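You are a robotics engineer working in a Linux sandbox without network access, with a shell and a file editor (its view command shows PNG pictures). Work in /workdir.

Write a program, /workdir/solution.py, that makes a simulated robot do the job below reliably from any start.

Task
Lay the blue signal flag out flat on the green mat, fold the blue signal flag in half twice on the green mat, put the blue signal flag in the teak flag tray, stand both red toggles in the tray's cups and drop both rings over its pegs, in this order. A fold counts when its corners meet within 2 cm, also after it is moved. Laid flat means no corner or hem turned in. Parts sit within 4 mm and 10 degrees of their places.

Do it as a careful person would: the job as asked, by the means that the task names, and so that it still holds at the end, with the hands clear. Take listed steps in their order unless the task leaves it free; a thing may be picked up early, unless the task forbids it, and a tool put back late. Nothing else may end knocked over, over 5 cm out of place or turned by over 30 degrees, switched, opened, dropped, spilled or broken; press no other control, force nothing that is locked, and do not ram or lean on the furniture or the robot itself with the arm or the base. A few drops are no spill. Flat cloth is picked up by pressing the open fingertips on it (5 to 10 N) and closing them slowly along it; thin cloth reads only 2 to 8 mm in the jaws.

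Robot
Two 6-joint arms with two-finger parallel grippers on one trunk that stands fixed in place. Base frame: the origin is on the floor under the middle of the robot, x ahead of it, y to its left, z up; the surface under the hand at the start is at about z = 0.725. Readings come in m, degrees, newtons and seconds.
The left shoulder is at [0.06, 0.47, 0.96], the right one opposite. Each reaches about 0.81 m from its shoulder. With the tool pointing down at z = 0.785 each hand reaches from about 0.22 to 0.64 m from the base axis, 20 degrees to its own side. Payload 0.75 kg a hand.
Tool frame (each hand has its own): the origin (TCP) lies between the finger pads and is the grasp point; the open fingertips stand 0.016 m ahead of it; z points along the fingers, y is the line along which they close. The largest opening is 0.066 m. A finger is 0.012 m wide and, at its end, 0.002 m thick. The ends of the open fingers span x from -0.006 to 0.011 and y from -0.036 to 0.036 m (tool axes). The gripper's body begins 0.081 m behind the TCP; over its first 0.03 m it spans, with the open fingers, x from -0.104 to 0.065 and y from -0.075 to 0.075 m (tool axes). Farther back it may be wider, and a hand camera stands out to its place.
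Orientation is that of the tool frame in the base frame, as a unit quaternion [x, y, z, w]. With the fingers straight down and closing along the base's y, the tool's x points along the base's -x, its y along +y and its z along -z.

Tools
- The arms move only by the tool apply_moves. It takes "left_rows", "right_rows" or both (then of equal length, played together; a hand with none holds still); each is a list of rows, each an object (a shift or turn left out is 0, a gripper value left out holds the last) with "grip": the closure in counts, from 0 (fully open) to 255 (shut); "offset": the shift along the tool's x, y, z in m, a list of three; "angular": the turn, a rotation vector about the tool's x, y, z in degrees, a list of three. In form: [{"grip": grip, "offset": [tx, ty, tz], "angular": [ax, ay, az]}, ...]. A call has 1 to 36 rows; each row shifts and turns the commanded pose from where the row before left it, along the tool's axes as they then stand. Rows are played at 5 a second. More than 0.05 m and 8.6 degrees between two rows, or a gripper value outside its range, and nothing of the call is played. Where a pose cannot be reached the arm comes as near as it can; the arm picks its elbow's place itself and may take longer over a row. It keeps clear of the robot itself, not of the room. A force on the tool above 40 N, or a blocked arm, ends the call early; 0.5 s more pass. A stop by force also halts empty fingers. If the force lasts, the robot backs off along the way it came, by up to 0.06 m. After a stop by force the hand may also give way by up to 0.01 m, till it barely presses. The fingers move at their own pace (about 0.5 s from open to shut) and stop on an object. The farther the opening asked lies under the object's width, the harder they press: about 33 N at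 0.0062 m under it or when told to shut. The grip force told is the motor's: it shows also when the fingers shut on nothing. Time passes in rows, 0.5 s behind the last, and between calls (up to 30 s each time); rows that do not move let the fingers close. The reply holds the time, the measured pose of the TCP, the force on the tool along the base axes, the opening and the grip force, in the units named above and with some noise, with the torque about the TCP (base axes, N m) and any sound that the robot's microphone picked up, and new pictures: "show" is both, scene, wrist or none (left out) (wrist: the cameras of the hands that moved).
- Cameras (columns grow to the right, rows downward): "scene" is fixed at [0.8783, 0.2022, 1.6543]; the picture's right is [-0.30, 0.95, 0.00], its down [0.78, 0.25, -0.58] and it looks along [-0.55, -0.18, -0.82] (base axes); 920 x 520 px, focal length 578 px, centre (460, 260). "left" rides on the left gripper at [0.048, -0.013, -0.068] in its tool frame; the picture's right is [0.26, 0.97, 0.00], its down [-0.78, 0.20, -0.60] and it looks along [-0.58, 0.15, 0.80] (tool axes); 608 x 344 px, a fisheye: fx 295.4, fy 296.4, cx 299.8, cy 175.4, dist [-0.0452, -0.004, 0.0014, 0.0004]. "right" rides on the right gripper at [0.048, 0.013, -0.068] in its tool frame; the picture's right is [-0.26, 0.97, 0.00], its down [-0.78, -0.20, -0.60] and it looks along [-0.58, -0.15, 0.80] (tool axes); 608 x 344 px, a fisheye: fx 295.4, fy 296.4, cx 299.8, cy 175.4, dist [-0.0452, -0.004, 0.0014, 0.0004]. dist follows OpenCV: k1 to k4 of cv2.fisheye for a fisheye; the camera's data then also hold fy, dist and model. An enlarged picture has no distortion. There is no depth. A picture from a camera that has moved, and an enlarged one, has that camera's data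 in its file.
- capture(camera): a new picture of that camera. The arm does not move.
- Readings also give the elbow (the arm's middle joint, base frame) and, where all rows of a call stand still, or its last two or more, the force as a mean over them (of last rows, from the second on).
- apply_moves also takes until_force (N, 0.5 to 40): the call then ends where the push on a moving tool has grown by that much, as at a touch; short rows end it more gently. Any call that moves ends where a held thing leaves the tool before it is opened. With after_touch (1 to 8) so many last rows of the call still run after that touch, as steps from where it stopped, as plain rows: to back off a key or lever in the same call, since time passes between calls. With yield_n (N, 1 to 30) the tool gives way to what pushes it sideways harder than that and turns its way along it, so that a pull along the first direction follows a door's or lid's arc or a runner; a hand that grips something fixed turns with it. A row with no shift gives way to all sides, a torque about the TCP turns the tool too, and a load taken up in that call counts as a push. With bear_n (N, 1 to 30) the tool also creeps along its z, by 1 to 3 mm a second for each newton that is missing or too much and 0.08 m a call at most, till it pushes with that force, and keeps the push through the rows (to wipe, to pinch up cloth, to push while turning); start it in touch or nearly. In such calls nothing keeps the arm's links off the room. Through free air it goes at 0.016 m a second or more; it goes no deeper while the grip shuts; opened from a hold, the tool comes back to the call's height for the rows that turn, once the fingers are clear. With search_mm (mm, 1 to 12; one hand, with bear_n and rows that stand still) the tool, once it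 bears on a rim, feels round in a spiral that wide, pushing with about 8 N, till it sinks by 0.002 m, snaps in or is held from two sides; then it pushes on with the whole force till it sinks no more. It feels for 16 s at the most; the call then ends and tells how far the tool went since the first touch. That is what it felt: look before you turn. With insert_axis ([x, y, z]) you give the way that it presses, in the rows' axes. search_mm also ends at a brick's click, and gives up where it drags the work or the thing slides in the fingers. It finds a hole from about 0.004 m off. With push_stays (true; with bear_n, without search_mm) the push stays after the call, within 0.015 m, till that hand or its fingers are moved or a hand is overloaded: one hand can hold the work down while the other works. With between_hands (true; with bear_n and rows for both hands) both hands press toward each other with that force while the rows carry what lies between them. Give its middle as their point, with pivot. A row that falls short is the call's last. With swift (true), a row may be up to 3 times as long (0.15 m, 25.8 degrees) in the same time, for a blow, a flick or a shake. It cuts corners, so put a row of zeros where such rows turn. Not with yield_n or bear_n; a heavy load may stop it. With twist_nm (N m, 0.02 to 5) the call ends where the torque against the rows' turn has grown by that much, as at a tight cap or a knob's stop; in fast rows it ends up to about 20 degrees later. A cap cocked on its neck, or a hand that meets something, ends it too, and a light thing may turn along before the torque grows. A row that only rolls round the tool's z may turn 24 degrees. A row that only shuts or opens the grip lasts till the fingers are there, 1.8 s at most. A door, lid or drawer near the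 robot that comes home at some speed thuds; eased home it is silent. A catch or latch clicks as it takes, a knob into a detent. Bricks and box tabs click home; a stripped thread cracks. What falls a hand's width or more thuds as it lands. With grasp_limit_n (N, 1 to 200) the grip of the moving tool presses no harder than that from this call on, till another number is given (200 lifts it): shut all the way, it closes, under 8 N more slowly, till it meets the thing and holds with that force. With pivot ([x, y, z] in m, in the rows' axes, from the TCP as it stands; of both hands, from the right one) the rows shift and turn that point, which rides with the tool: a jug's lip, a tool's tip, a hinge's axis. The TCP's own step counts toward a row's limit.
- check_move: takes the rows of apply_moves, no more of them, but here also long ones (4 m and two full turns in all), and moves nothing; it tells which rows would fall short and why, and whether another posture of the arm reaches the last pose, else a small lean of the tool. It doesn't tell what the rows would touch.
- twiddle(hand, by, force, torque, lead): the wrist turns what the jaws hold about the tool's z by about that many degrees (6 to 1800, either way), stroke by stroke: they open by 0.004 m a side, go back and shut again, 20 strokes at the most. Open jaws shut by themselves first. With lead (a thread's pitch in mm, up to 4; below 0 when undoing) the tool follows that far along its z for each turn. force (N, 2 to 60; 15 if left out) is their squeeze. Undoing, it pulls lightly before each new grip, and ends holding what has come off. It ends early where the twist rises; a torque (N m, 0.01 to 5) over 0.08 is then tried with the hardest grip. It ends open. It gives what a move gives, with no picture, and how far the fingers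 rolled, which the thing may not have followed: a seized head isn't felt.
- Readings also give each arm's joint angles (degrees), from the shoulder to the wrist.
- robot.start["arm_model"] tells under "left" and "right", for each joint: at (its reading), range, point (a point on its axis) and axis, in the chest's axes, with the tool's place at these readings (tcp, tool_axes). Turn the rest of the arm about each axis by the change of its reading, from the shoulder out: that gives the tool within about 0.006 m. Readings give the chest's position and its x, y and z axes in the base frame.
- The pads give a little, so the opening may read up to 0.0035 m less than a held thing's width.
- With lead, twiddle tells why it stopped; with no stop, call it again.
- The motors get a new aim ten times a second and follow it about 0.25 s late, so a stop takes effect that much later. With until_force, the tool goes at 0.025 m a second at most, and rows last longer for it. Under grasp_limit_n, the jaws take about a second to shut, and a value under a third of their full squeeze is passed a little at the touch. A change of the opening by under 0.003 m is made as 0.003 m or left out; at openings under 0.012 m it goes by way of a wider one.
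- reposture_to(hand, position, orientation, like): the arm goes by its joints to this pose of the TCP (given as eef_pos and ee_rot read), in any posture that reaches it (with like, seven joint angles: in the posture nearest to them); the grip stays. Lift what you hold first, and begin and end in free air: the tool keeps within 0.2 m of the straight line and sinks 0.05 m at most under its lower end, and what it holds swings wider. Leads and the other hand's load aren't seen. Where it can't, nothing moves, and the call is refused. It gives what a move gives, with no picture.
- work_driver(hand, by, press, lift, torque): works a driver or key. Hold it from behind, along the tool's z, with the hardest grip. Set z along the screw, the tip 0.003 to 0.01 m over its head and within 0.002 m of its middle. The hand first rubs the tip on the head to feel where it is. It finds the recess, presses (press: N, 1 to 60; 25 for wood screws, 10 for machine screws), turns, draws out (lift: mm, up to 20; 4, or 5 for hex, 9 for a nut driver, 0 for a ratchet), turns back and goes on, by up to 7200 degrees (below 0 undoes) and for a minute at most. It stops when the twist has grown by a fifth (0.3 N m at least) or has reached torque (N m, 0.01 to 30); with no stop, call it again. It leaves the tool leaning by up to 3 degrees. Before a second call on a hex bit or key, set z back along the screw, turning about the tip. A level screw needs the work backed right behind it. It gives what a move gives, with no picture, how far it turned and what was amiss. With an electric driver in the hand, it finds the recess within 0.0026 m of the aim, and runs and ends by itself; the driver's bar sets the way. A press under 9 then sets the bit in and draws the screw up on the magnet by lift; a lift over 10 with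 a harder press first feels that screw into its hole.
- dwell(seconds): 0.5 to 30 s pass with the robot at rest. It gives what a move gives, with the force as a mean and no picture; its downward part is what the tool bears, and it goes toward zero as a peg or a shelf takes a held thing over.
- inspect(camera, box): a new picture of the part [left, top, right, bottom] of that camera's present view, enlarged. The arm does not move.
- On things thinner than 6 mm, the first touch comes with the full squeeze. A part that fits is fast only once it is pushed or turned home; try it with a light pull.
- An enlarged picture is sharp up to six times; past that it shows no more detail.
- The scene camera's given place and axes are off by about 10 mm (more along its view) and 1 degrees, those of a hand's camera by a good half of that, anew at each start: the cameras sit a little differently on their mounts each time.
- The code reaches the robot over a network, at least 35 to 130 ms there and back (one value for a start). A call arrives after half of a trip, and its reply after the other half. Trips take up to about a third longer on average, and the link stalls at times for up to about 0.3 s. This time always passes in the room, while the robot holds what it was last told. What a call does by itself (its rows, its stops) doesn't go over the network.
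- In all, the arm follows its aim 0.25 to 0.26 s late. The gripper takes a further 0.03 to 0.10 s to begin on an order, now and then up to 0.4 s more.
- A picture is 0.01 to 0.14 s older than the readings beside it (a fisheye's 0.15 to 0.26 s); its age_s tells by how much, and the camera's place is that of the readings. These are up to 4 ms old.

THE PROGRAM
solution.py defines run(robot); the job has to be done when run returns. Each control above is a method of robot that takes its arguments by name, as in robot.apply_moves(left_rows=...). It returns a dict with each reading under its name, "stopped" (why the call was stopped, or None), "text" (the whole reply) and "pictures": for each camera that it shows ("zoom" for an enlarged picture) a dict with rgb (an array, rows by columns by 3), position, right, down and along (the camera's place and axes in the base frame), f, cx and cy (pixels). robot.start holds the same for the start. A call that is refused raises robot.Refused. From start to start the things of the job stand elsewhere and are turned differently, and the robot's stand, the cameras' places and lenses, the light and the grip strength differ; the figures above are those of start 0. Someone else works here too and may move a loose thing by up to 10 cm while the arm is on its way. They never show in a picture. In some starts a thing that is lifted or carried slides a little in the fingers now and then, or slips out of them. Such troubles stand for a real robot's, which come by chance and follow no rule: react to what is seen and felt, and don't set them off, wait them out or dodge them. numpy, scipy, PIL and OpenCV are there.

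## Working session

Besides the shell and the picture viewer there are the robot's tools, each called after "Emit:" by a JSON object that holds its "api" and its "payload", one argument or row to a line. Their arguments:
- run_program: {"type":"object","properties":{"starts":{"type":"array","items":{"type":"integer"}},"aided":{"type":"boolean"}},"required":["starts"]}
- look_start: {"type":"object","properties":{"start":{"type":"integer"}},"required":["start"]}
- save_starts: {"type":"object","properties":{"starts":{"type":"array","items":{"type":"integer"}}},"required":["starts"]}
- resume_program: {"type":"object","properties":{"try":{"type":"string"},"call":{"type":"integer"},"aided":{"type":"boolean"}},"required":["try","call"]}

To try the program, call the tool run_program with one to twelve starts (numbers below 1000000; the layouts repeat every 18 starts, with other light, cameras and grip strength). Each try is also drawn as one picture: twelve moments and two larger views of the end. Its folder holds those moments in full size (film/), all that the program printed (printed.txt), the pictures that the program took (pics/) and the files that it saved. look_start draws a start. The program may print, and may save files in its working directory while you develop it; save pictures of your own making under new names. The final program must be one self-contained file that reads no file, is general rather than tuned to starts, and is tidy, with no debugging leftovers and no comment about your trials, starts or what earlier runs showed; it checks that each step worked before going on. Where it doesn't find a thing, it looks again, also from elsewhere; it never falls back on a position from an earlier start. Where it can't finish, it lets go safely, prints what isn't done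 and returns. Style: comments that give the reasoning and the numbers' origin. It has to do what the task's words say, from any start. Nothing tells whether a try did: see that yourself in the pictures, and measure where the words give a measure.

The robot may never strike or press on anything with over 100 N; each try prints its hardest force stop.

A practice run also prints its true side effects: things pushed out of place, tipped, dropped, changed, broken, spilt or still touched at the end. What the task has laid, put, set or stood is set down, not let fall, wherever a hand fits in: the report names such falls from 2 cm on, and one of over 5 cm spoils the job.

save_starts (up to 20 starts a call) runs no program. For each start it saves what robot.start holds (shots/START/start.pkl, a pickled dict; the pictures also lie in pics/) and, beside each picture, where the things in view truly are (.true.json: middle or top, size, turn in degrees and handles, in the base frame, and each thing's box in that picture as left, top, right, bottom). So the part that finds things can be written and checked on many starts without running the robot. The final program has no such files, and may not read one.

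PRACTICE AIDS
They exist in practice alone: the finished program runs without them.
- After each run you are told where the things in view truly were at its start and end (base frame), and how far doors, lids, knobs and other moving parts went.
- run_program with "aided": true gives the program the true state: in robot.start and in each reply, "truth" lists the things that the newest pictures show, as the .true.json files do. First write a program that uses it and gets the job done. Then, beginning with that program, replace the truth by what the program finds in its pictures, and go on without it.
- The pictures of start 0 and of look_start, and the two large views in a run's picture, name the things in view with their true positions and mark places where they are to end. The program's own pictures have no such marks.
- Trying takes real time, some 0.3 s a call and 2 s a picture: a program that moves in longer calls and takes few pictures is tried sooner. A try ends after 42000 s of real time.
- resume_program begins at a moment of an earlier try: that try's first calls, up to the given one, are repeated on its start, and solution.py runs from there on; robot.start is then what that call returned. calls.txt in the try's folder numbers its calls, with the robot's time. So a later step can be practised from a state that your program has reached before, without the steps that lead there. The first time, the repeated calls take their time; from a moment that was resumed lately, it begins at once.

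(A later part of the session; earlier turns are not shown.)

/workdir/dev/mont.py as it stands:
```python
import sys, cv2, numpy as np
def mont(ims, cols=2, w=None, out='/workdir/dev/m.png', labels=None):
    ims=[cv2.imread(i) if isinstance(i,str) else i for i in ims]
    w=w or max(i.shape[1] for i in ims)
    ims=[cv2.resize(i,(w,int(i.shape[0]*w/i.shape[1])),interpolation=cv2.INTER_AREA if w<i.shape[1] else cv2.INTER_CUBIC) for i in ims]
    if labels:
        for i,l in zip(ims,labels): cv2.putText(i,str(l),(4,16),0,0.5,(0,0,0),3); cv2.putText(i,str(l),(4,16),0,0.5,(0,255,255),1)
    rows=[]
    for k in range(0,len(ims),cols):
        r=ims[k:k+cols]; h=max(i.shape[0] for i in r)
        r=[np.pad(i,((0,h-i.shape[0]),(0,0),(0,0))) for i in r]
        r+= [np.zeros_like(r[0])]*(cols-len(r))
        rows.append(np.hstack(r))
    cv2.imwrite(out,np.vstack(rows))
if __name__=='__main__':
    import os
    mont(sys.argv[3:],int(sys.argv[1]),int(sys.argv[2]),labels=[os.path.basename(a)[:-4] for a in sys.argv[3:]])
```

```bash
cd /workdir && cat dev/x15.py | head -90 | cut -c1-230
```

```text
X=np.array([1.,0,0]); Y=np.array([0,1.,0])
def zoom(rig,arm,tag,box=(160,50,460,260)):
    v=rig.look(arm,box); keep(v,tag+arm.name[0]); VIEWS.append((tag,arm.name+'z',pack(v),thing(rig.reply,'blue signal flag')))
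def tr(rig,tag,off,arms):
    f=thing(rig.reply,'blue signal flag')
    if not f: return
    f=f[0]; C=(np.array(f['own_corners'])+np.r_[off,0]-UP*TABLE)*1000; D=np.linalg.norm(C[:,None]-C,axis=2)
    log(f"   REL {tag:8s} t{rig.reply['t']:.0f}",*[f"{a.name[0]}{((tips_of(a.pose)-UP*TABLE)*1000).round().astype(int).tolist()}w{a.width*1000:.1f}" for a in arms],'C',*[c.round().astype(int).tolist() for c in C],f"d03 {D[0,3]:.0f
def true3(rig,off): return np.array(thing(rig.reply,'blue signal flag')[0]['own_corners'])+np.r_[off,0]
def set_down(rig,G,outs,w,F,dip):
    aims={a:-dip/w*np.sign(T[:3,1]@outs[a]) for a,T in G.items()}
    press(rig,{a:rolled(T,np.degrees(aims[a])) for a,T in G.items()},F,opening=w,clear=0.014)
    return aims
def scoop(rig,G,outs,w,F,dip,off,tag,pics):
    aims=set_down(rig,G,outs,w,F,dip); arms=list(G); tr(rig,tag+'down',off,arms)
    for i,x in enumerate(np.arange(w,0.0115,-0.006)):
        stroke(rig,arms,[[x]],F,aims)
        if i: tr(rig,tag+f'w{x*1000:.0f}',off,arms)
        if pics and i!=1: zoom(rig,arms[0],tag+f'w{x*1000:.0f}')
    stroke(rig,arms,[[0,0]],F,aims); tr(rig,tag+'shut',off,arms)
    for a in arms: zoom(rig,a,tag+'shut')
def tilted(R,way,deg): return turn(np.cross(UP,way)*np.radians(deg))@R
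def let_go(rig,E,way,a,kind,off,tag):
    arms=list(E); tl=abs(E[arms[0]][2,1])
    w={'A':0.022,'B':0.012,'C':0.034}[kind]
    def back(T): y=T[:3,1]*np.sign(T[2,1]+1e-9); return shifted(T,y*w/2) if abs(T[2,1])>0.1 else T
    E={k:back(T) for k,T in E.items()}
    rig.move(E,0.04,jaws={k:w for k in arms},rest=1); tr(rig,tag+'open',off,arms); zoom(rig,arms[0],tag+'open')
    if kind=='C': rig.move({k:shifted(T,-T[:3,2]*0.05) for k,T in E.items()},0.07)
    else:
        S={k:tips_at(tips_of(T)+way*(a+w*0.6),tilted(T[:3,:3],way,-17)) for k,T in E.items()}; check({k:[T] for k,T in S.items()},'sweep')
        rig.move({k:[T,shifted(T,UP*0.04)] for k,T in S.items()},0.05)
    tr(rig,tag+'free',off,arms)
def pat(rig,G,F=3):
    rig.move(lifted(G,0.04),0.15,jaws={a:0.006 for a in G}); rig.move(lifted({a:resting(T) for a,T in G.items()},0.001),0.05,free=False); bear(rig,{a:F for a in G}); let_up(rig,list(G))
def run2(robot):
    rig=Rig(robot); L,R=rig.arms; both=[L,R]
    mat=load_cal(rig,f'/workdir/runs/010_start{START}/cal.pkl'); rig.scene_view=View(robot.start['pictures']['scene'],rig.scene)
    off=mat.place[:2]-thing(robot.start,'green mat')[0]['top'][:2]; my=mat.place[1]
    #   a along dip lean hend rel short
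    P1=[(25,8,.5,10,6,'A',0),(25,15,.2,0,12,'B',0),(32,8,.5,0,6,'C','on'),(32,15,.8,10,12,'A',0),(18,8,.5,10,12,'C',0),(18,15,.5,0,6,'B','stop'),
        (25,25,.8,10,20,'B',0),(25,8,.8,0,20,'C',0),(32,25,.2,10,6,'B','on'),(25,15,.5,5,6,'A',0),(38,10,.5,10,12,'A',0),(22,10,1.1,10,12,'B','stop')][V%12]
    P2=[(28,8,1.2,10,8,'A'),(28,8,1.2,0,14,'B'),(28,16,1.8,10,8,'C'),(35,8,1.2,10,14,'A'),(22,8,1.2,10,14,'B'),(35,16,0.7,0,8,'A'),
        (28,16,1.2,0,20,'C'),(22,16,1.8,0,8,'A'),(35,8,1.8,0,20,'B'),(28,8,0.7,10,8,'B'),(28,25,1.2,10,14,'A'),(35,16,1.5,20,14,'C')][V%12]
    log('mode',P1,P2)
    flatten(rig,mat,off,0.275)
    a,along,dip,lean,hend,kind,short=P1; a/=1000; along/=1000; dip/=1000; hend/=1000; F=10; lean={10:6,0:0,5:3}[lean]
    for attempt in range(2):
        C=corners(rig,off,1); u=unit(C[3]-C[2]); out=np.cross(u,UP); w=a+0.009
        G={L:tips_at(C[3]-along*u-(a-w/2)*out,attitude(bearing(-u),lean)),R:tips_at(C[2]+along*u-(a-w/2)*out,attitude(bearing(u),lean))}
        check({k:[T] for k,T in G.items()},'pick')
        scoop(rig,G,{L:out,R:out},w,F,dip,off,'1',attempt==0)
        rig.move({k:shifted(T,UP*0.04-out*0.012) for k,T in G.items()},0.08); tr(rig,'1up',off,both); zoom(rig,L,'1up'); zoom(rig,R,'1up')
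        if FAKE or min(L.width,R.width)>0.0008: break
        rig.move(lifted(G,0.008),0.08); rig.hold(both,2,jaws={L:w,R:w}); rig.move({k:[shifted(T,out*0.03+UP*0.008),shifted(T,out*0.03+UP*0.04)] if False else shifted(T,UP*0.04) for k,T in G.items()},0.1); tr(rig,'1retry',off,both)
    r=0.142-a; tilt=25
    def goal():
        C=corners(rig,off,1); u=unit(C[0]-C[1]); out=np.cross(u,UP)
        return {L:C[0]-along*u,R:C[1]+along*u},out,{L:attitude(bearing(-u),lean),R:attitude(bearing(u),lean)}
    def arc(deg):
        c,out,Rs=goal(); b=np.radians(deg); q=r*(1-0.13*abs(np.sin(2*b)))
        return {k:tips_at(c[k]+out*(0.140-q*np.sin(b))+UP*(q*np.cos(b)+0.008),tilted(Rs[k],-out,tilt*np.clip((deg+45)/90,0,1))) for k in both}
    def path(ps): return {k:[p[k] for p in ps] for k in ps[0]}
    rig.move(path([arc(-45),arc(-20),arc(0)]),0.1); tr(rig,'1apex',off,both)
    Pa=path([arc(25),arc(50),arc(68)]); check(Pa,'arc'); rig.move(Pa,0.08); tr(rig,'1at68',off,both); wrist(rig,L,'1at68'); wrist(rig,R,'1at68')
    c,out,Rs=goal(); d=a+0.003+0.2*hend+(0.016 if short else 0)
    while True:
        E={k:tips_at(c[k]+out*d+UP*hend,tilted(Rs[k],-out,tilt)) for k in both}
        if min(map(platform_gap,E.values()))>0.02 or tilt<5: break
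        tilt-=3
    log('tilt',tilt); check({k:[T] for k,T in E.items()},'end')
    rig.move(E,0.04); rig.settle(E,0.002,2); tr(rig,'1laid',off,both); zoom(rig,L,'1laid'); zoom(rig,R,'1laid')
    let_go(rig,E,-out,a,kind,off,'1')
    def survey(tag,arms=both):
        c,out,Rs=goal(); rig.move({k:viewpoint(k,c[k]+out*0.01,0.15,-k.side*90,0) for k in arms},0.2); tr(rig,tag,off,arms)
        for k in arms: wrist(rig,k,tag)
    survey('1see'); shot(rig,'1see')
    C=corners(rig,off,2); c,out,Rs=goal()
    if FAKE or true3(rig,off)[2:,2].max()>TABLE+0.006:
        pat(rig,{L:tips_at(C[3]+out*0.006-Y*0.006,attitude(-90,0)),R:tips_at(C[2]+out*0.006+Y*0.006,attitude(90,0))}); tr(rig,'1pat',off,both)
    if short:
        C=corners(rig,off,2); gap={L:(C[3]-C[0])@out,R:(C[2]-C[1])@out}; log('gaps',gap.values())
        e=0.004 if short=='on' else -0.004; w=0.036
        G={k:tips_at(c[k]+out*(e+w/2)-k.side*Y*(0.014-along),attitude(-k.side*90+bearing(out),0)) for k in both}
        aims=set_down(rig,G,{L:-out,R:-out},w,8,0.0005 if short=='on' else 0.001); tr(rig,'msdown',off,both); zoom(rig,L,'msdown'); zoom(rig,R,'msdown')
        for x in (0.036,0.030,0.024)+((0.018,) if e<0 else ()): stroke(rig,both,[[x]],8,aims); tr(rig,f'ms{x}',off,both)
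        zoom(rig,L,'ms'); zoom(rig,R,'ms'); let_up(rig,both); survey('mssee')
    gaps(rig,'FOLD1')
    # fold 2
    a,along,dip,lean,hend,kind=P2; a/=1000; along/=1000; dip/=1000; hend/=1000; F=12
```

```bash
cd /workdir && sed -n '90,130p' dev/x15.py | cut -c1-240; for r in 015 016 017; do echo "=== $r"; for d in runs/${r}_*; do echo "$(grep -h '^mode' $d/log.txt | cut -c1-70) || $(grep -hE 'REL +2up' $d/log.txt | head -1 | sed 's/.*REL//' | cut -c1-170 | sed 's/, /,/g') || $(grep -hE 'MAX|max' $d/log.txt | tail -1 | sed 's/.*d03/d03/' | cut -c1-60)"; done; done
```

```text
    a,along,dip,lean,hend,kind=P2; a/=1000; along/=1000; dip/=1000; hend/=1000; F=12
    rig.move({R:frame(attitude(75,35),[0.33,-0.2,0.86])},0.2)
    for attempt in range(2):
        C=corners(rig,off,2) if not FAKE else np.array([[.28,.19,TABLE],[.28,-.18,TABLE],[.28,-.18,TABLE],[.28,.19,TABLE]])
        u=unit(C[0]+C[3]-C[1]-C[2]); a0=np.cross(u,UP); hem=sorted([C[0]@u,C[3]@u]); w=a+0.008+min(hem[1]-hem[0],0.01)
        T=tips_at(u*(hem[0]-a+w/2)+a0*(max(C[0]@a0,C[3]@a0)+along)+UP*TABLE,attitude(bearing(a0),lean))
        rig.move({L:shifted(T,UP*0.07)},0.2)
        scoop(rig,{L:T},{L:u},w,F,dip,off,'2',attempt==0)
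        rig.move({L:shifted(T,UP*0.05-u*0.012)},0.08); tr(rig,'2up',off,[L]); wrist(rig,L,'2up'); wrist(rig,R,'2up')
        if FAKE or true3(rig,off)[[0,3],2].min()>TABLE+0.04: break
        rig.move({L:shifted(T,UP*0.008)},0.08); rig.hold([L],2,jaws={L:w+0.015}); rig.move({L:shifted(T,UP*0.05)},0.1); tr(rig,'2retry',off,[L]); a=0.033; dip=0.0012
    r=0.180-a; yo=-0.005; Xp=tips_of(T)[0]; R0=attitude(0,lean); tilt=25
    def P(y,h,t=0): return tips_at([Xp,y,TABLE+h],tilted(R0,-Y,t))
    def low(): C=corners(rig,off,2); return (C[1]+C[2])/2 if not FAKE else at((0.28,yo),TABLE)
    rig.move({L:P(0.20,r+0.02)},0.1)
    rig.move({L:P(0.20+np.clip(yo-low()[1],0,0.12),r+0.02)},0.1); tr(rig,'2drag',off,[L])
    def aim():
        if FAKE: return 0.29
        C=true3(rig,off); return low()[0]+np.clip(tips_of(L.pose)[0]-(C[0,0]+C[3,0])/2,0,0.03)
    yf=low()[1]+0.177; Xp=aim()
    def arc2(deg): b=np.radians(deg); q=r*(1-0.13*np.sin(2*b)); return P(yf-q*np.sin(b),q*np.cos(b)+0.012,tilt*min(1,(deg+20)/70))
    rig.move({L:arc2(0),R:frame(attitude(75,30),[0.30,-0.27,0.86])},0.1); tr(rig,'2apex',off,[L]); wrist(rig,R,'2apex')
    Pa={L:[arc2(d) for d in (25,50,72)]}; check(Pa,'arc2'); rig.move(Pa,0.08); tr(rig,'2at72',off,[L]); wrist(rig,L,'2at72'); wrist(rig,R,'2at72')
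    Xp=aim(); E={L:P(low()[1]+a+0.004+0.2*hend,hend,tilt)}; check({L:[E[L]]},'end2')
    rig.move(E,0.04); rig.settle(E,0.002,2); tr(rig,'2laid',off,[L]); zoom(rig,L,'2laid'); wrist(rig,R,'2laid')
    let_go(rig,E,-Y,a,kind,off,'2')
    rig.move({L:viewpoint(L,low(),0.15,0,0)},0.2); tr(rig,'2see',off,[L]); wrist(rig,L,'2see'); wrist(rig,R,'2see'); shot(rig,'2see')
    if not FAKE and true3(rig,off)[:,2].max()>TABLE+0.008:
        C=true3(rig,off); c=C[np.argmax(C[:,2])]; pat(rig,{L:tips_at(at(c+[0.006,0.004,0],TABLE+0.002),attitude(0,5))}); tr(rig,'2pat',off,[L])
        rig.move({L:viewpoint(L,low(),0.15,0,0)},0.2); wrist(rig,L,'2pat')
    tr(rig,'FOLD2',off,[L])
=== 015
mode -10 35 35 1 open ||  ||    REL TRAY     tip [ 425. -436.  115.] x [326. 332. 340. 33
mode 10 45 35 0.85 open ||  ||    REL TRAY     tip [ 429. -436.  116.] x [301. 289. 276. 29
mode 10 45 60 1 brush ||  ||    REL TRAY     tip [ 424. -435.  114.] x [298. 284. 274. 29
mode 12 66 35 1 tilt ||  ||    REL TRAY     tip [ 429. -435.  117.] x [309. 305. 302. 29
mode 12 66 60 0.85 brush ||  ||    REL TRAY     tip [ 425. -434.  116.] x [325. 318. 308. 33
mode -10 35 60 0.85 brush ||  ||    REL TRAY     tip [ 421. -435.  115.] x [334. 332. 325. 32
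mode -25 50 35 1 tilt ||  ||    REL TRAY     tip [ 422. -439.  112.] x [460. 320. 307. 35
mode -25 45 45 0.92 brush ||  ||    REL TRAY     tip [ 422. -436.  113.] x [327. 332. 341. 35
mode -10 45 35 0.85 tilt ||  ||    REL TRAY     tip [ 425. -435.  117.] x [352. 348. 341. 35
mode -10 45 60 1 open ||  ||    REL TRAY     tip [ 424. -437.  114.] x [299. 257. 250. 28
mode 8 30 35 1 brush ||  ||    REL TRAY     tip [ 425. -436.  113.] x [330. 335. 339. 36
mode 8 30 60 0.85 tilt ||  ||    REL TRAY     tip [ 421. -438.  111.] x [308. 298. 299. 35
=== 016
mode 18 25 10 10 0.4 8 0 ||  ||    REL TRAY     tip [ 340. -365.  141.] x [298. 299. 313. 29
mode 22 35 0 14 0.4 8 0 ||  ||    REL TRAY     tip [ 344. -362.  143.] x [369. 403. 385. 37
mode 22 35 10 10 0.7 20 1 ||  ||    REL TRAY     tip [ 341. -363.  144.] x [341. 465. 473. 37
mode 15 45 10 14 0.7 8 0 ||  ||    REL TRAY     tip [ 342. -363.  142.] x [350. 353. 396. 36
mode 22 50 10 10 0.5 5 1 ||  ||    REL TRAY     tip [ 344. -363.  144.] x [423. 344. 393. 46
mode 25 25 0 14 0.7 20 1 ||  ||    REL TRAY     tip [ 344. -362.  145.] x [253. 315. 277. 26
mode 28 20 10 10 0.5 5 0 ||  ||    REL TRAY     tip [ 344. -363.  143.] x [319. 310. 320. 32
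mode 20 40 5 18 0.6 14 1 ||  ||    REL TRAY     tip [ 346. -365.  144.] x [365. 480. 463. 38
mode 18 45 0 10 0.7 8 1 ||  ||    REL TRAY     tip [ 337. -364.  144.] x [317. 316. 299. 36
mode 25 45 10 14 0.4 20 0 ||  ||    REL TRAY     tip [ 346. -364.  144.] x [318. 320. 309. 31
mode 18 60 10 14 0.7 20 1 ||  ||    REL TRAY     tip [ 342. -364.  141.] x [398. 380. 469. 40
mode 25 60 0 10 0.4 8 0 ||  ||    REL TRAY     tip [ 342. -366.  142.] x [370. 324. 313. 30
=== 017
mode 32 20 0.1 air | 40 40 0.1 press ||  ||    P END      tip[268,418,191] s[449,548,589,422] t[-23,-29,
mode 26 20 0.23 slide | 40 50 0.1 slide ||  ||    P END      tip[265,418,190] s[177,360,167,202] t[66,29,12
mode 40 15 0.1 air | 32 30 0.23 slide ||  ||    P END      tip[268,417,185] s[282,614,599,269] t[134,54,3
mode 50 20 0.1 press | 50 50 0.23 press ||  ||    P END      tip[269,416,188] s[276,181,172,371] t[40,46,-1
mode 32 15 0.23 slide | 40 70 0.1 air ||  ||    P END      tip[268,418,191] s[390,313,331,349] t[95,65,69
mode 40 20 0.23 press | 40 65 0.23 air ||  ||    P END      tip[266,418,193] s[295,293,304,406] t[126,84,1
mode 40 50 0.23 air | 32 65 0.23 press ||  ||    P END      tip[265,416,193] s[216,497,473,233] t[55,124,6
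mode 40 25 0.1 press | 50 30 0.1 air ||  ||    P END      tip[269,416,189] s[318,232,225,302] t[16,29,-3
mode 50 20 0.1 slide | 50 40 0.23 slide ||  ||    P END      tip[270,414,186] s[284,277,201,338] t[92,-8,12
mode 32 35 0.23 press | 50 65 0.1 press ||  ||    P END      tip[266,416,188] s[298,331,198,313] t[36,44,77
mode 40 35 0.1 slide | 32 50 0.23 air ||  ||    P END      tip[271,415,188] s[400,354,266,426] t[60,83,-1
mode 50 35 0.23 air | 40 25 0.23 press ||  ||    P END      tip[266,414,190] s[504,241,332,345] t[-4,86,-1
```

```bash
cd /workdir && for r in 020; do echo "=== $r"; for d in runs/${r}_*; do echo "$(grep -h '^mode' $d/log.txt | sed 's/.*) (/(/')"; grep -hE 'REL +(2down|2up|2laid|FOLD2)' $d/log.txt | sed 's/.*REL//' | cut -c1-170 | sed 's/, /,/g; s/  */ /g'; done; done
```

```text
=== 020
(28, 8, 1.2, 10, 8, 'A')
 2down t78 l[362,208,1]w41.2 C [327,219,0] [338,-159,3] [360,-151,6] [356,214,1] d03 29 d12 24 MAX 378 open 0.44 top 0.74 
 2up t88 l[362,195,48]w2.1 C [323,218,2] [333,-135,2] [354,-128,7] [358,196,49] d03 63 d12 23 MAX 353 open 0.42 top 0.788 
 2down t100 l[364,181,2]w50.7 C [324,213,3] [333,-139,2] [352,-130,7] [356,188,1] d03 41 d12 22 MAX 352 open 0.41 top 0.752 
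 2up t111 l[364,171,46]w2.3 C [322,204,16] [318,-105,2] [335,-97,6] [362,172,47] d03 60 d12 19 MAX 309 open 0.37 top 0.79 
 2laid t131 l[316,-46,134]w65.9 C [323,206,13] [318,-105,2] [335,-97,6] [363,191,2] d03 44 d12 19 MAX 311 open 0.37 top 0.758 
 FOLD2 t156 l[319,-96,118]w6.1 C [325,207,10] [318,-105,2] [335,-97,6] [363,191,2] d03 42 d12 19 MAX 312 open 0.38 top 0.758 
(28, 16, 1.2, 0, 20, 'C')
 2down t86 l[372,198,-1]w41.6 C [339,213,0] [318,-165,7] [334,-152,1] [353,205,2] d03 16 d12 21 MAX 379 open 0.47 top 0.738 
 2up t96 l[369,192,46]w2.2 C [345,198,58] [314,-134,7] [330,-121,1] [354,192,58] d03 11 d12 21 MAX 337 open 0.42 top 0.79 
 2laid t109 l[359,4,105]w2.0 C [331,-7,104] [321,-18,5] [340,-9,1] [343,-1,116] d03 18 d12 21 MAX 115 open 0.19 top 0.856 
 FOLD2 t128 l[316,-19,56]w6.4 C [323,68,10] [318,-17,4] [337,-8,1] [333,46,4] d03 25 d12 21 MAX 85 open 0.2 top 0.754 
(22, 16, 1.8, 0, 8, 'A')
 2down t88 l[389,188,1]w32.0 C [319,197,0] [321,-180,7] [342,-171,4] [372,197,13] d03 55 d12 23 MAX 380 open 0.47 top 0.741 
 2up t98 l[385,179,44]w1.6 C [329,181,72] [323,-155,6] [344,-146,4] [359,181,68] d03 30 d12 23 MAX 344 open 0.42 top 0.797 
 2laid t111 l[350,2,74]w1.6 C [339,-30,39] [323,-11,4] [347,-5,4] [333,-24,66] d03 28 d12 25 MAX 66 open 0.21 top 0.827 
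 FOLD2 t119 l[331,-20,56]w22.4 C [316,-35,0] [323,-11,0] [348,-5,3] [321,-35,7] d03 9 d12 26 MAX 44 open 0.24 top 0.75 
(35, 8, 1.8, 0, 20, 'B')
 2down t79 l[322,190,0]w46.4 C [302,205,0] [298,-170,6] [306,-166,6] [314,200,6] d03 14 d12 9 MAX 375 open 0.45 top 0.741 
 2up t93 l[319,181,47]w2.2 C [300,183,49] [294,-133,7] [305,-131,7] [320,181,60] d03 23 d12 11 MAX 320 open 0.4 top 0.789 
 2laid t104 l[305,45,14]w2.2 C [287,43,20] [296,-6,7] [306,-3,7] [306,39,26] d03 20 d12 10 MAX 51 open 0.22 top 0.773 
 FOLD2 t108 l[295,-17,55]w11.5 C [286,33,8] [295,-6,8] [306,-3,7] [303,27,5] d03 18 d12 11 MAX 41 open 0.22 top 0.773 
(28, 8, 0.7, 10, 8, 'B')
 2down t65 l[306,189,1]w40.0 C [282,200,0] [296,-176,6] [310,-171,4] [298,197,3] d03 17 d12 15 MAX 376 open 0.48 top 0.74 
 2up t75 l[304,180,45]w1.8 C [282,181,44] [286,-155,7] [303,-150,4] [303,181,55] d03 24 d12 18 MAX 340 open 0.45 top 0.787 
 2laid t87 l[295,35,6]w1.8 C [273,37,5] [276,-5,8] [291,1,5] [294,31,16] d03 24 d12 16 MAX 42 open 0.23 top 0.763 
 FOLD2 t104 l[281,-23,65]w5.5 C [279,20,12] [277,-13,6] [292,-7,4] [324,8,3] d03 47 d12 16 MAX 52 open 0.23 top 0.764 
(28, 8, 1.2, 0, 14, 'B')
 2down t52 l[291,190,0]w45.9 C [268,207,0] [295,-170,5] [304,-162,3] [283,196,4] d03 19 d12 12 MAX 378 open 0.51 top 0.74 
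 2up t62 l[290,182,49]w1.7 C [269,182,51] [284,-142,5] [296,-134,3] [284,183,64] d03 20 d12 15 MAX 330 open 0.47 top 0.797 
 2laid t74 l[284,36,10]w1.8 C [262,37,12] [264,-3,7] [280,4,5] [276,32,23] d03 18 d12 18 MAX 40 open 0.23 top 0.761 
 FOLD2 t90 l[267,-10,60]w5.5 C [258,33,11] [264,-3,6] [280,4,4] [279,8,15] d03 33 d12 18 MAX 37 open 0.23 top 0.762 
(28, 25, 1.2, 10, 14, 'A')
 2down t60 l[356,191,1]w36.5 C [286,197,0] [304,-180,7] [334,-170,9] [331,198,9] d03 46 d12 32 MAX 379 open 0.51 top 0.741 
 2up t68 l[357,178,46]w1.9 C [294,197,60] [303,-162,7] [333,-152,9] [344,193,57] d03 50 d12 32 MAX 363 open 0.46 top 0.785 
 2laid t78 l[334,27,15]w1.6 C [285,201,22] [287,-9,6] [314,-1,12] [322,10,17] d03 195 d12 29 MAX 211 open 0.26 top 0.782 
 FOLD2 t96 l[294,-9,54]w6.2 C [287,199,17] [287,-8,5] [315,1,11] [324,11,11] d03 192 d12 30 MAX 207 open 0.26 top 0.778 
(35, 16, 1.5, 20, 14, 'C')
 2down t110 l[369,179,3]w51.7 C [301,198,0] [321,-175,5] [342,-170,7] [353,190,18] d03 56 d12 22 MAX 374 open 0.46 top 0.743 
 2up t126 l[367,170,46]w2.0 C [314,203,43] [318,-143,5] [339,-138,7] [348,169,73] d03 57 d12 22 MAX 348 open 0.41 top 0.798 
 2laid t136 l[349,29,13]w2.0 C [287,50,18] [308,-13,4] [329,-11,6] [310,17,37] d03 44 d12 21 MAX 75 open 0.23 top 0.766 
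 FOLD2 t153 l[308,-12,53]w5.2 C [282,33,18] [308,-7,4] [329,-6,6] [303,0,19] d03 39 d12 21 MAX 62 open 0.23 top 0.779 
(28, 16, 1.8, 10, 8, 'C')
 2down t77 l[335,198,2]w39.4 C [289,208,0] [297,-168,4] [323,-162,8] [318,206,7] d03 30 d12 27 MAX 376 open 0.5 top 0.741 
 2up t89 l[332,187,46]w1.7 C [305,198,67] [291,-139,4] [318,-133,8] [318,188,54] d03 21 d12 28 MAX 343 open 0.46 top 0.792 
 2laid t99 l[322,32,7]w1.7 C [306,33,2] [287,-2,5] [315,3,6] [309,27,12] d03 12 d12 28 MAX 40 open 0.24 top 0.79 
 FOLD2 t115 l[296,-8,60]w5.2 C [307,51,5] [287,0,5] [315,4,7] [316,31,11] d03 23 d12 28 MAX 55 open 0.24 top 0.779 
(35, 8, 1.2, 10, 14, 'A')
 2down t57 l[313,178,1]w52.9 C [281,197,0] [300,-181,4] [326,-174,10] [305,187,4] d03 26 d12 28 MAX 378 open 0.51 top 0.741 
 2up t67 l[311,168,48]w1.9 C [298,184,47] [288,-151,4] [320,-147,9] [304,169,60] d03 21 d12 33 MAX 338 open 0.47 top 0.798 
 2laid t79 l[303,42,8]w1.9 C [278,51,10] [271,-5,5] [308,-1,11] [296,38,19] d03 24 d12 38 MAX 60 open 0.22 top 0.764 
 FOLD2 t94 l[283,-10,63]w5.9 C [282,43,11] [269,0,5] [305,2,11] [299,27,13] d03 23 d12 37 MAX 47 open 0.23 top 0.768 
(22, 8, 1.2, 10, 14, 'B')
 2down t86 l[571,187,1]w31.5 C [310,194,0] [317,-182,11] [555,-177,3] [563,194,0] d03 253 d12 238 MAX 449 open 0.89 top 0.74 
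 2up t93 l[569,179,41]w0.0 C [302,198,0] [332,-176,10] [569,-157,3] [557,204,3] d03 255 d12 238 MAX 444 open 0.88 top 0.74 
 2down t104 l[566,195,1]w49.8 C [301,198,0] [332,-176,11] [569,-156,3] [556,204,4] d03 255 d12 238 MAX 444 open 0.88 top 0.74 
 2up t114 l[562,188,40]w0.0 C [291,206,0] [353,-164,10] [588,-124,3] [542,221,5] d03 251 d12 238 MAX 444 open 0.87 top 0.74 
 2laid t137 l[407,-15,154]w65.0 C [291,206,0] [353,-164,10] [588,-124,3] [542,221,5] d03 251 d12 238 MAX 444 open 0.87 top 0.74 
 FOLD2 t166 l[404,-68,174]w6.1 C [291,206,0] [353,-164,10] [588,-124,3] [542,221,5] d03 251 d12 238 MAX 444 open 0.87 top 0.74 
(35, 16, 0.7, 0, 8, 'A')
 2down t98 l[380,196,-1]w46.1 C [297,212,0] [305,-166,2] [361,-161,8] [364,210,9] d03 68 d12 57 MAX 381 open 0.46 top 0.741 
 2up t107 l[380,187,46]w1.6 C [303,239,0] [309,-138,2] [365,-133,8] [375,201,56] d03 99 d12 57 MAX 377 open 0.44 top 0.793 
 2down t116 l[393,213,-1]w50.6 C [305,239,0] [308,-138,2] [363,-134,9] [377,220,7] d03 75 d12 56 MAX 378 open 0.45 top 0.744 
 2up t126 l[391,202,46]w1.6 C [313,250,52] [311,-115,2] [367,-110,9] [379,212,60] d03 77 d12 57 MAX 368 open 0.41 top 0.792 
 2laid t138 l[365,35,35]w1.6 C [276,41,7] [295,6,3] [347,-4,12] [348,28,47] d03 83 d12 54 MAX 84 open 0.22 top 0.781 
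 FOLD2 t154 l[310,-11,58]w6.1 C [268,41,8] [288,9,3] [342,-7,3] [341,-15,0] d03 92 d12 56 MAX 92 open 0.22 top 0.759 
```

```bash
cd /workdir/runs && for s in 216 221 223; do echo == $s; sed -n '/^P FOLD1/,$p' 030_start$s/log.txt | grep -v stroke | cut -c1-175; done; python3 ../dev/mont.py 6 320 $(for s in 216 221 223; do for k in 2shutr 2upr 2arcr 2laidr FOLD2zr PATzr; do ls 030_start$s/s*_$k.jpg | tail -1; done; done)
```

```text
== 216
P FOLD1   t61 L short/in/z [3, 9] [3, 11] R [1, -1] [0, 1] at [370, 188] [370, -190] 0.45 0.74
P tent    t74 L short/in/z [2, 9] [2, 11] R [9, -1] [1, 1] at [364, 180] [356, -192] 0.44 0.744
P tentfr  t78 L short/in/z [2, 9] [2, 11] R [9, -1] [1, 2] at [364, 180] [358, -193] 0.44 0.743
   V tent 24 [53, -13, 11, 63]
   A 2in      t92 r [ 349.2 -161.8   11.3] w35.0 F [-2.7 -3.2  2.8]  [0, 0, -2]
   T shut w2.1 1:[7, 0, 1] 2:[5, 0, 2]
   T up w2.1 1:[6, 1, 2] 2:[5, 1, 1]
GRIP ok 0
S 2drag    t99 r[348,-272,178]w2.1 C [[384,-56,3],[352,-266,178],[351,-266,178],[382,-65,12]] d03 13 d12 1 MAX 275 open 0.28 top 0.923 
   tilt 28
   T arc 1:[6, -2, 2] 2:[5, -3, 2]
   V end None
   T arc 1:[6, -1, 2] 2:[6, -2, 3]
   V end None
   T low 1:[7, -2, 2] 2:[6, -2, 3]
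   T low 1:[7, -1, 2] 2:[6, -2, 2]
S 2laid    t106 r[367,-224,138]w1.8 C [[380,-54,2],[369,-218,136],[368,-218,136],[378,-64,12]] d03 14 d12 1 MAX 212 open 0.26 top 0.899 
S FOLD2    t124 C [[418,-255,29],[542,-535,2],[538,-539,0],[414,-258,27]] d03 5 d12 6 MAX 310 open 0.41 top 0.759 
S PAT      t134 C [[418,-255,29],[542,-535,2],[538,-539,0],[414,-258,27]] d03 5 d12 6 MAX 310 open 0.41 top 0.759 
TROUBLE the folded flag is not where it was laid
== 221
P FOLD1   t62 L short/in/z [-4, 5] [3, 14] R [-6, 1] [0, 0] at [361, 174] [358, -204] 0.41 0.742
P tent    t76 L short/in/z [-5, 6] [3, 14] R [-9, 0] [0, 0] at [359, 170] [335, -198] 0.39 0.747
P tentfr  t80 L short/in/z [-5, 6] [2, 14] R [-8, 0] [0, 1] at [359, 170] [341, -200] 0.39 0.744
   V tent 34 [14, 13, 9, 4]
   A 2in      t92 r [ 333.  -177.9   12.4] w37.6 F [-2.3 -3.5  2.3]  [1, -3, -1]
   T shut w1.9 1:[5, 1, 6] 2:[30, 3, -13]
   T up w1.9 1:[4, 1, 7] 2:[27, -7, -13]
GRIP ok 0
S 2drag    t100 r[331,-271,180]w1.9 C [[359,-32,2],[336,-266,174],[347,-254,200],[364,-38,15]] d03 15 d12 31 MAX 298 open 0.26 top 0.925 
   tilt 28
   T arc 1:[6, 0, 8] 2:[22, 0, -15]
   V end None
   T arc 1:[6, 1, 7] 2:[22, 0, -16]
   V end [13, -1]
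   T low 1:[5, 1, 7] 2:[22, 1, -15]
   T low 1:[6, 1, 7] 2:[21, 1, -16]
S 2laid    t115 r[362,-10,66]w1.9 C [[354,7,2],[366,-9,54],[366,15,70],[359,4,14]] d03 13 d12 29 MAX 70 open 0.21 top 0.802 
S FOLD2    t132 C [[354,8,1],[363,1,13],[350,31,2],[357,9,3]] d03 4 d12 34 MAX 34 open 0.22 top 0.752 
S PAT      t145 C [[353,6,0],[365,-4,10],[351,27,5],[357,8,2]] d03 5 d12 34 MAX 34 open 0.22 top 0.749 
   edge [ 0.3067 -0.1694  0.725 ] [ 0.2317 -0.0082  0.725 ]
S 3shut    t164 r[306,-156,3]w0.0 C [[339,-11,1],[354,-18,10],[338,12,5],[343,-9,2]] d03 5 d12 34 MAX 34 open 0.21 top 0.749 
TROUBLE the folded flag does not come up
== 223
P FOLD1   t67 L short/in/z [8, 5] [3, 12] R [8, -5] [0, 0] at [378, 206] [382, -166] 0.49 0.741
P tent    t80 L short/in/z [8, 6] [3, 13] R [13, -8] [0, 0] at [374, 207] [375, -159] 0.48 0.742
P tentfr  t84 L short/in/z [8, 6] [3, 13] R [-3, -10] [0, 0] at [374, 207] [378, -158] 0.48 0.741
   V tent 22 [-2, 16, 6, 3]
   A 2in      t99 r [ 359.6 -146.    13. ] w35.4 F [-2.9 -2.9  2.5]  [2, -2, -1]
   T shut w1.6 1:[21, 14, 1] 2:[24, 1, 6]
   T up w1.6 1:[16, 45, 29] 2:[24, 2, 6]
GRIP FAILED 0
P back    t106 L short/in/z [8, 5] [2, 12] R [-5, 14] [0, 1] at [383, 191] [377, -174] 0.49 0.741
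P tent    t125 L short/in/z [8, 6] [3, 12] R [-6, 13] [0, 17] at [380, 197] [373, -159] 0.47 0.755
P tentfr  t128 L short/in/z [8, 6] [3, 12] R [-7, 12] [0, 12] at [380, 197] [376, -159] 0.47 0.75
   V tent 19 [53, -14, 17, 19]
   A 2in      t142 r [ 365.7 -148.5   12.2] w37.6 F [-2.3 -2.9  2.3]  [2, -2, -1]
   T shut w1.8 1:[17, 10, 3] 2:[26, -1, 11]
   T up w1.8 1:[15, 13, 5] 2:[26, -2, 11]
GRIP ok 1
S 2drag    t149 r[364,-246,179]w1.8 C [[386,11,3],[383,-249,182],[386,-226,176],[380,3,14]] d03 15 d12 24 MAX 316 open 0.34 top 0.914 
   tilt 16
   T arc 1:[14, 13, -1] 2:[25, 0, 11]
   V end None
   T arc 1:[13, 12, -2] 2:[24, -1, 9]
   V end None
   T low 1:[13, 11, -2] 2:[22, 0, 9]
   T low 1:[14, 11, -2] 2:[22, 0, 9]
S 2laid    t163 r[384,20,68]w1.8 C [[393,55,3],[399,30,73],[394,39,58],[386,47,13]] d03 15 d12 18 MAX 75 open 0.24 top 0.812 
S FOLD2    t180 C [[392,57,0],[389,54,12],[396,56,5],[382,54,1]] d03 10 d12 10 MAX 15 open 0.26 top 0.75 
S PAT      t192 C [[393,54,0],[388,49,11],[395,51,5],[382,51,1]] d03 11 d12 9 MAX 14 open 0.26 top 0.75 
   edge [ 0.3362 -0.1156  0.725 ] [0.2612 0.0242 0.725 ]
S 3shut    t205 r[334,-104,2]w1.8 C [[350,47,0],[345,39,11],[351,45,5],[340,41,1]] d03 12 d12 10 MAX 14 open 0.21 top 0.768 
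TROUBLE the folded flag does not come up
```

View /workdir/dev/m.png

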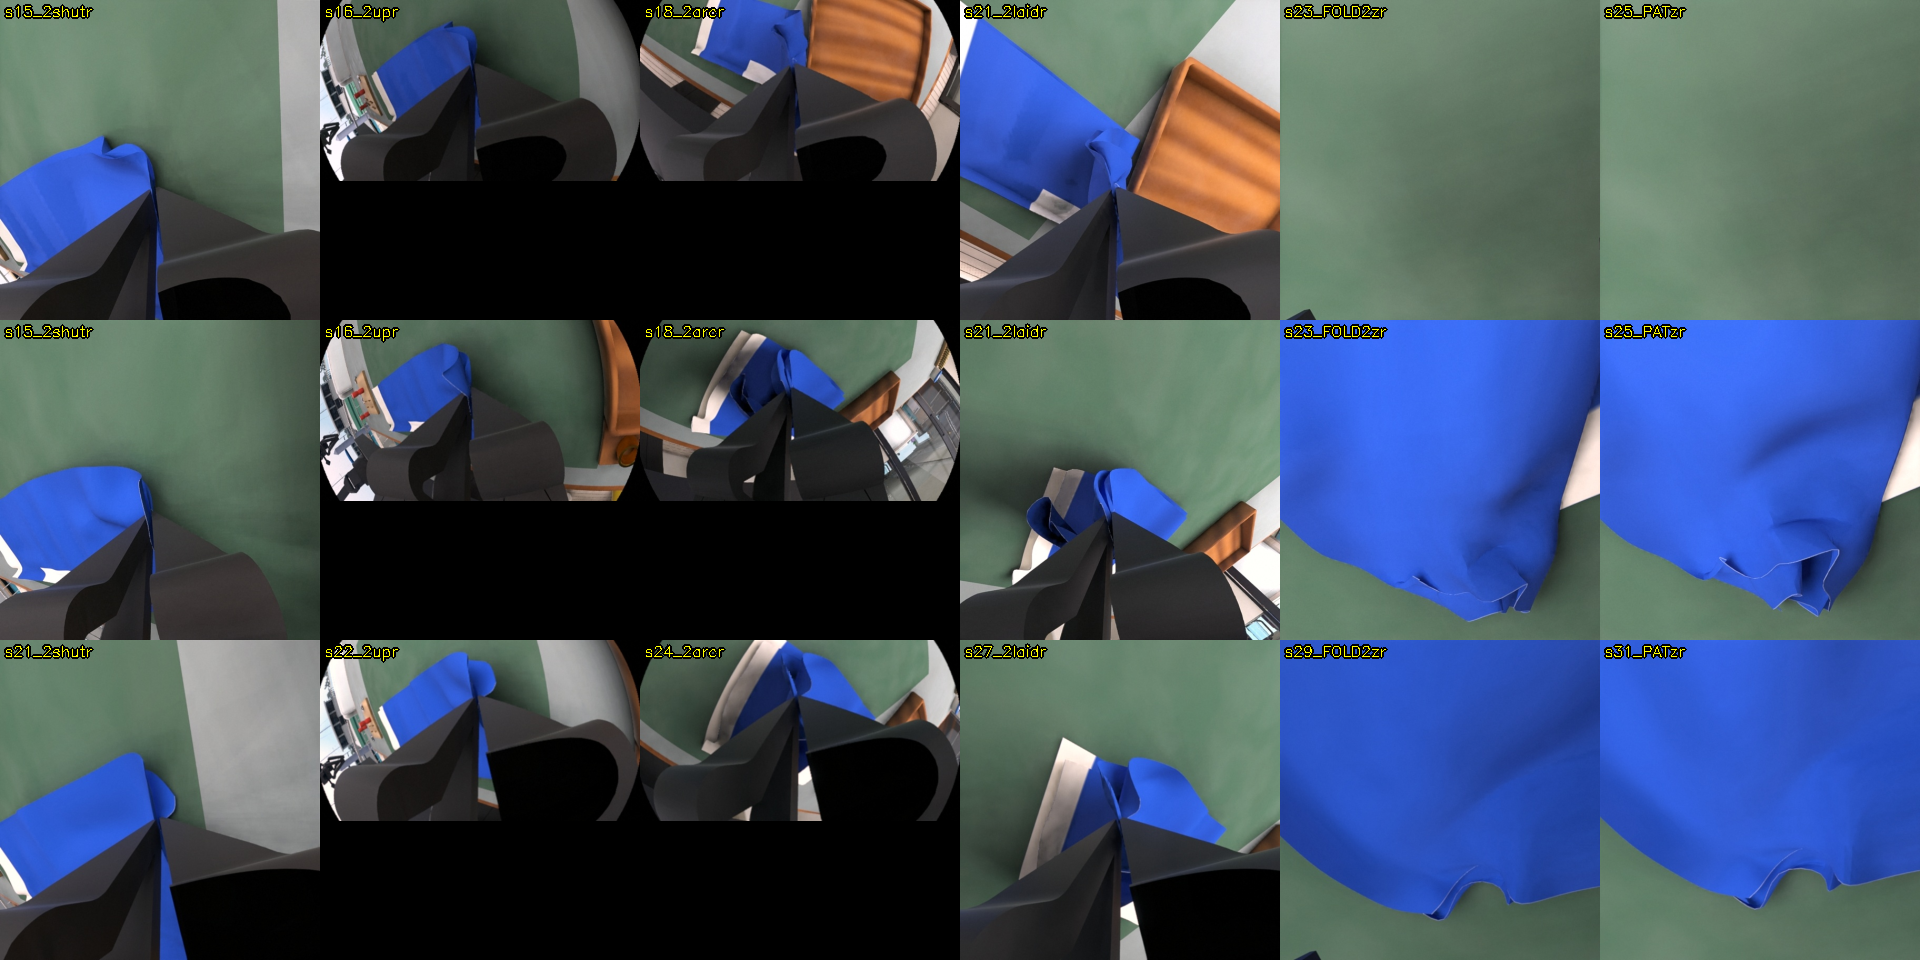

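```bash
cd /workdir/runs && ls 030_start221 | grep -v jpg; sed -n '68,92p' 030_start221/calls.txt | cut -c1-260; cat 030_start221/printed.txt | head
```

```text
calls.txt
film
film.png
log.txt
pics
printed.txt
solution.py
views.pkl
68 92.7 s inspect
69 94.5 s apply_moves
70 94.6 s inspect
71 96.1 s apply_moves
72 96.2 s capture
73 100.2 s apply_moves
74 103.2 s apply_moves
75 106.7 s apply_moves
76 109.7 s apply_moves
77 112.7 s apply_moves
78 113.8 s apply_moves
79 114.6 s apply_moves
80 114.7 s inspect
81 117.5 s apply_moves
82 121.3 s apply_moves
83 129.7 s apply_moves
84 132.1 s apply_moves
85 132.2 s inspect
86 133.7 s apply_moves
87 136.1 s apply_moves
88 137.3 s apply_moves
89 138.6 s apply_moves
90 139.8 s apply_moves
91 141.0 s apply_moves
92 142.1 s apply_moves
TROUBLE the folded flag does not come up
```

```bash
cd /workdir/runs && ls 020_start0 | tr '\n' ' '; for d in 020_*; do echo -n "$d:$(grep -h '^mode' $d/log.txt | sed 's/.*) (/(/') "; done; python3 ../dev/mont.py 5 380 $(for s in 144 162 18 54 72; do ls 020_start$s/s*_2shutl.jpg | tail -1; done) $(for s in 144 162 18 54 72; do ls 020_start$s/s*_2laidr.jpg | tail -1; done) $(for s in 144 162 18 54 72; do ls 020_start$s/s*_2openl.jpg | tail -1; done) $(for s in 144 162 18 54 72; do ls 020_start$s/s*_2seer.jpg | tail -1; done) $(for s in 144 162 18 54 72; do ls 020_start$s/s*_2seel.jpg | tail -1; done)
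```

```text
calls.txt film film.png log.txt pics printed.txt s01_1w34l.jpg s02_1w22l.jpg s03_1w16l.jpg s04_1shutl.jpg s05_1shutr.jpg s06_1upl.jpg s07_1upr.jpg s08_1shutl.jpg s09_1shutr.jpg s10_1upl.jpg s11_1upr.jpg s12_1at68l.jpg s13_1at68r.jpg s14_1laidl.jpg s15_1laidr.jpg s16_1openl.jpg s17_1seel.jpg s18_1seer.jpg s19_1see.jpg s20_2w42l.jpg s21_2w30l.jpg s22_2w24l.jpg s23_2w18l.jpg s24_2w12l.jpg s25_2shutl.jpg s26_2upl.jpg s27_2upr.jpg s28_2shutl.jpg s29_2upl.jpg s30_2upr.jpg s31_2apexr.jpg s32_2at72l.jpg s33_2at72r.jpg s34_2laidl.jpg s35_2laidr.jpg s36_2openl.jpg s37_2seel.jpg s38_2seer.jpg s39_2see.jpg s40_2patl.jpg solution.py views.pkl 020_start0:(28, 8, 1.2, 10, 8, 'A') 020_start108:(28, 16, 1.2, 0, 20, 'C') 020_start126:(22, 16, 1.8, 0, 8, 'A') 020_start144:(35, 8, 1.8, 0, 20, 'B') 020_start162:(28, 8, 0.7, 10, 8, 'B') 020_start18:(28, 8, 1.2, 0, 14, 'B') 020_start180:(28, 25, 1.2, 10, 14, 'A') 020_start198:(35, 16, 1.5, 20, 14, 'C') 020_start36:(28, 16, 1.8, 10, 8, 'C') 020_start54:(35, 8, 1.2, 10, 14, 'A') 020_start72:(22, 8, 1.2, 10, 14, 'B') 020_start90:(35, 16, 0.7, 0, 8, 'A') 
```

View /workdir/dev/m.png

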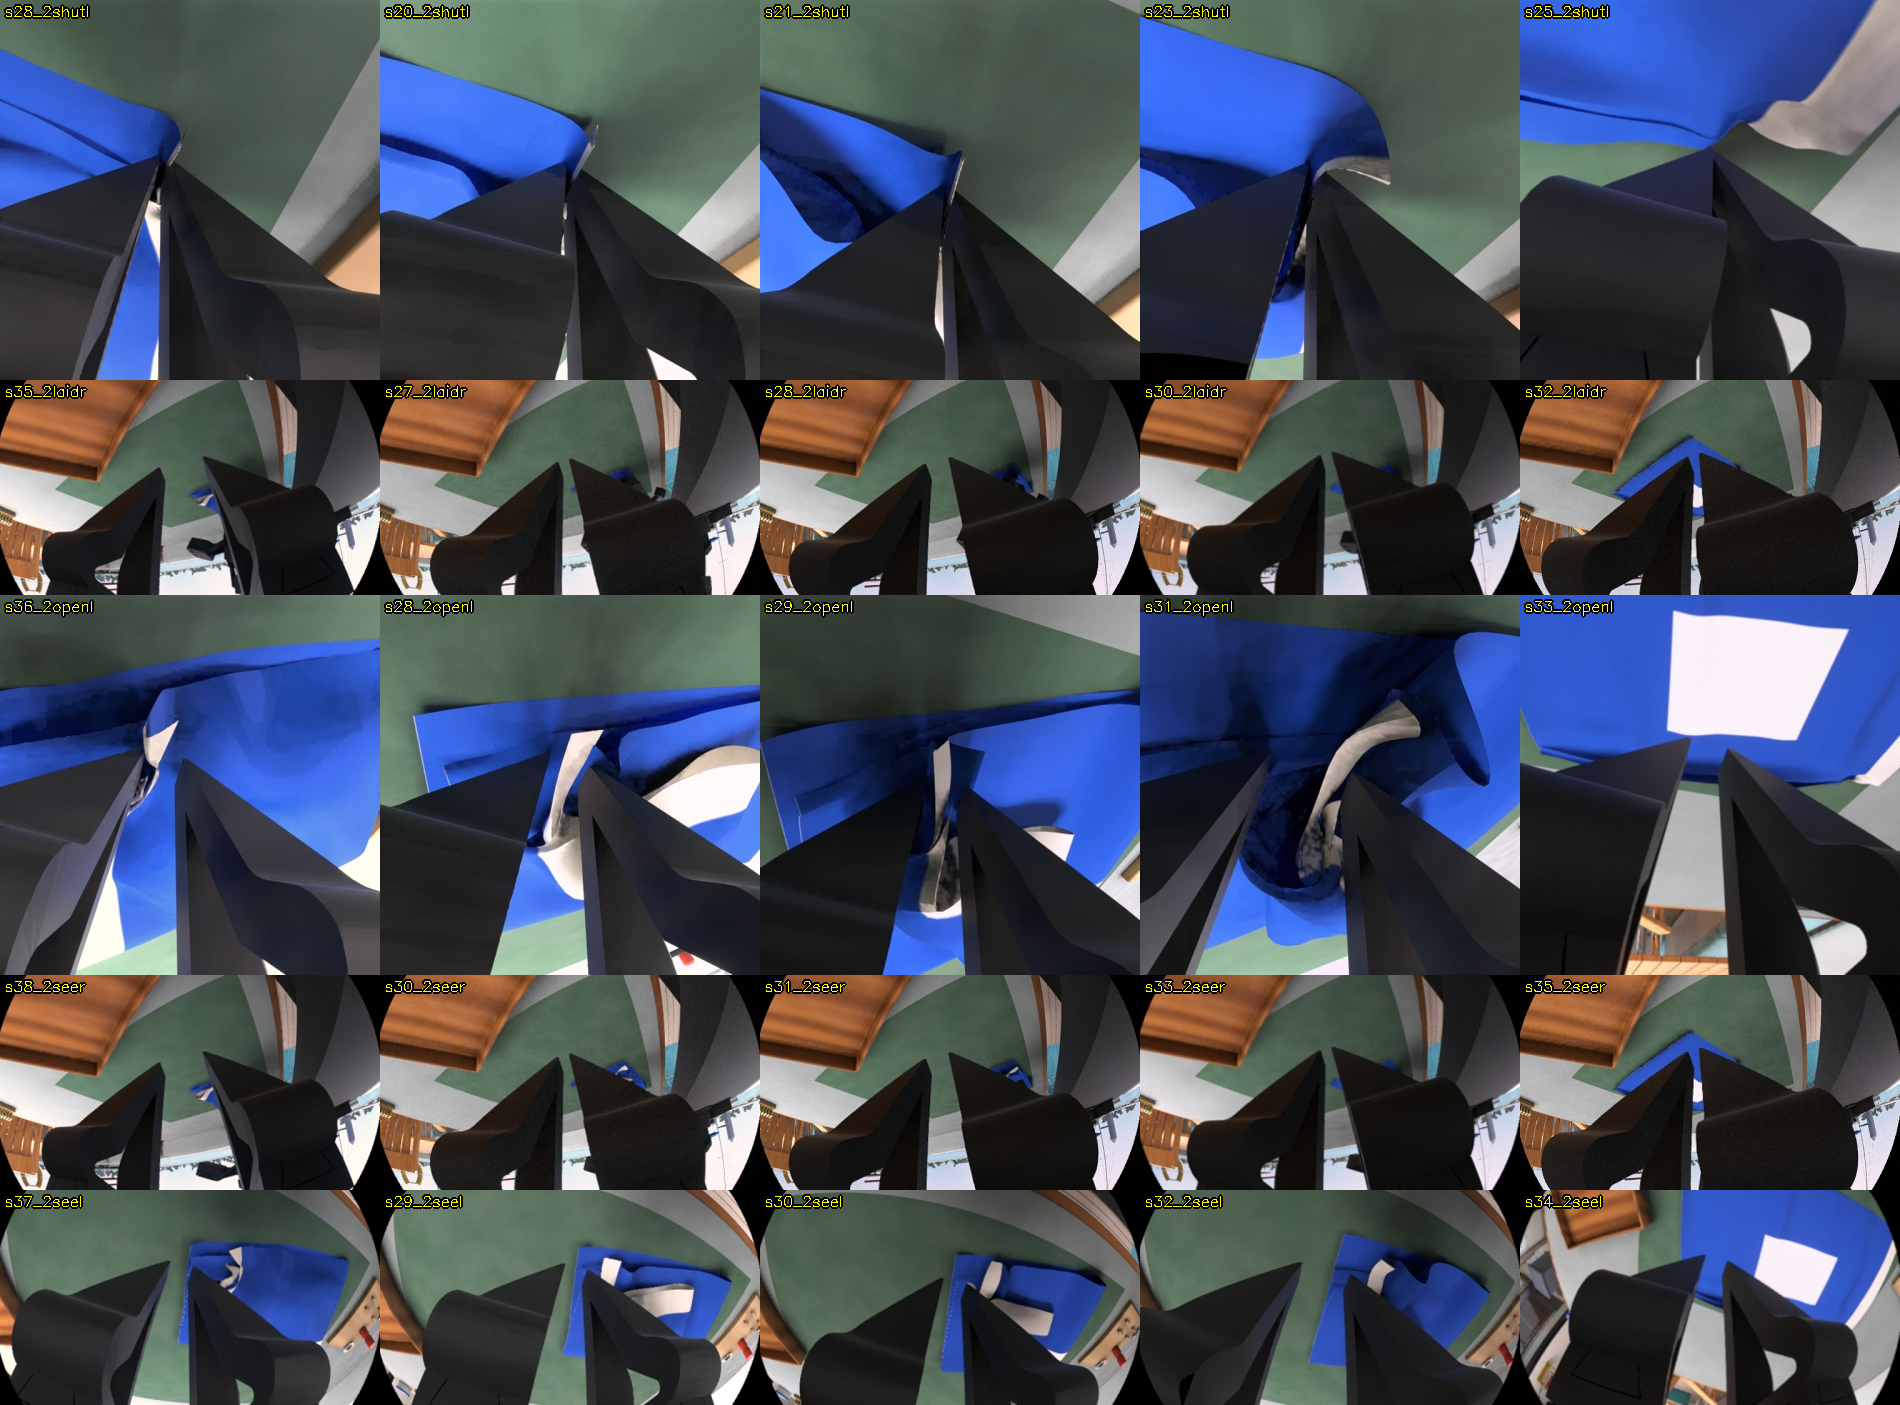

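```bash
cd /workdir && cut -c1-220 dev/x11.py | sed -n '1,200p' | grep -n -A48 'FOLD1' | head -80
```

```text
(no output)
```

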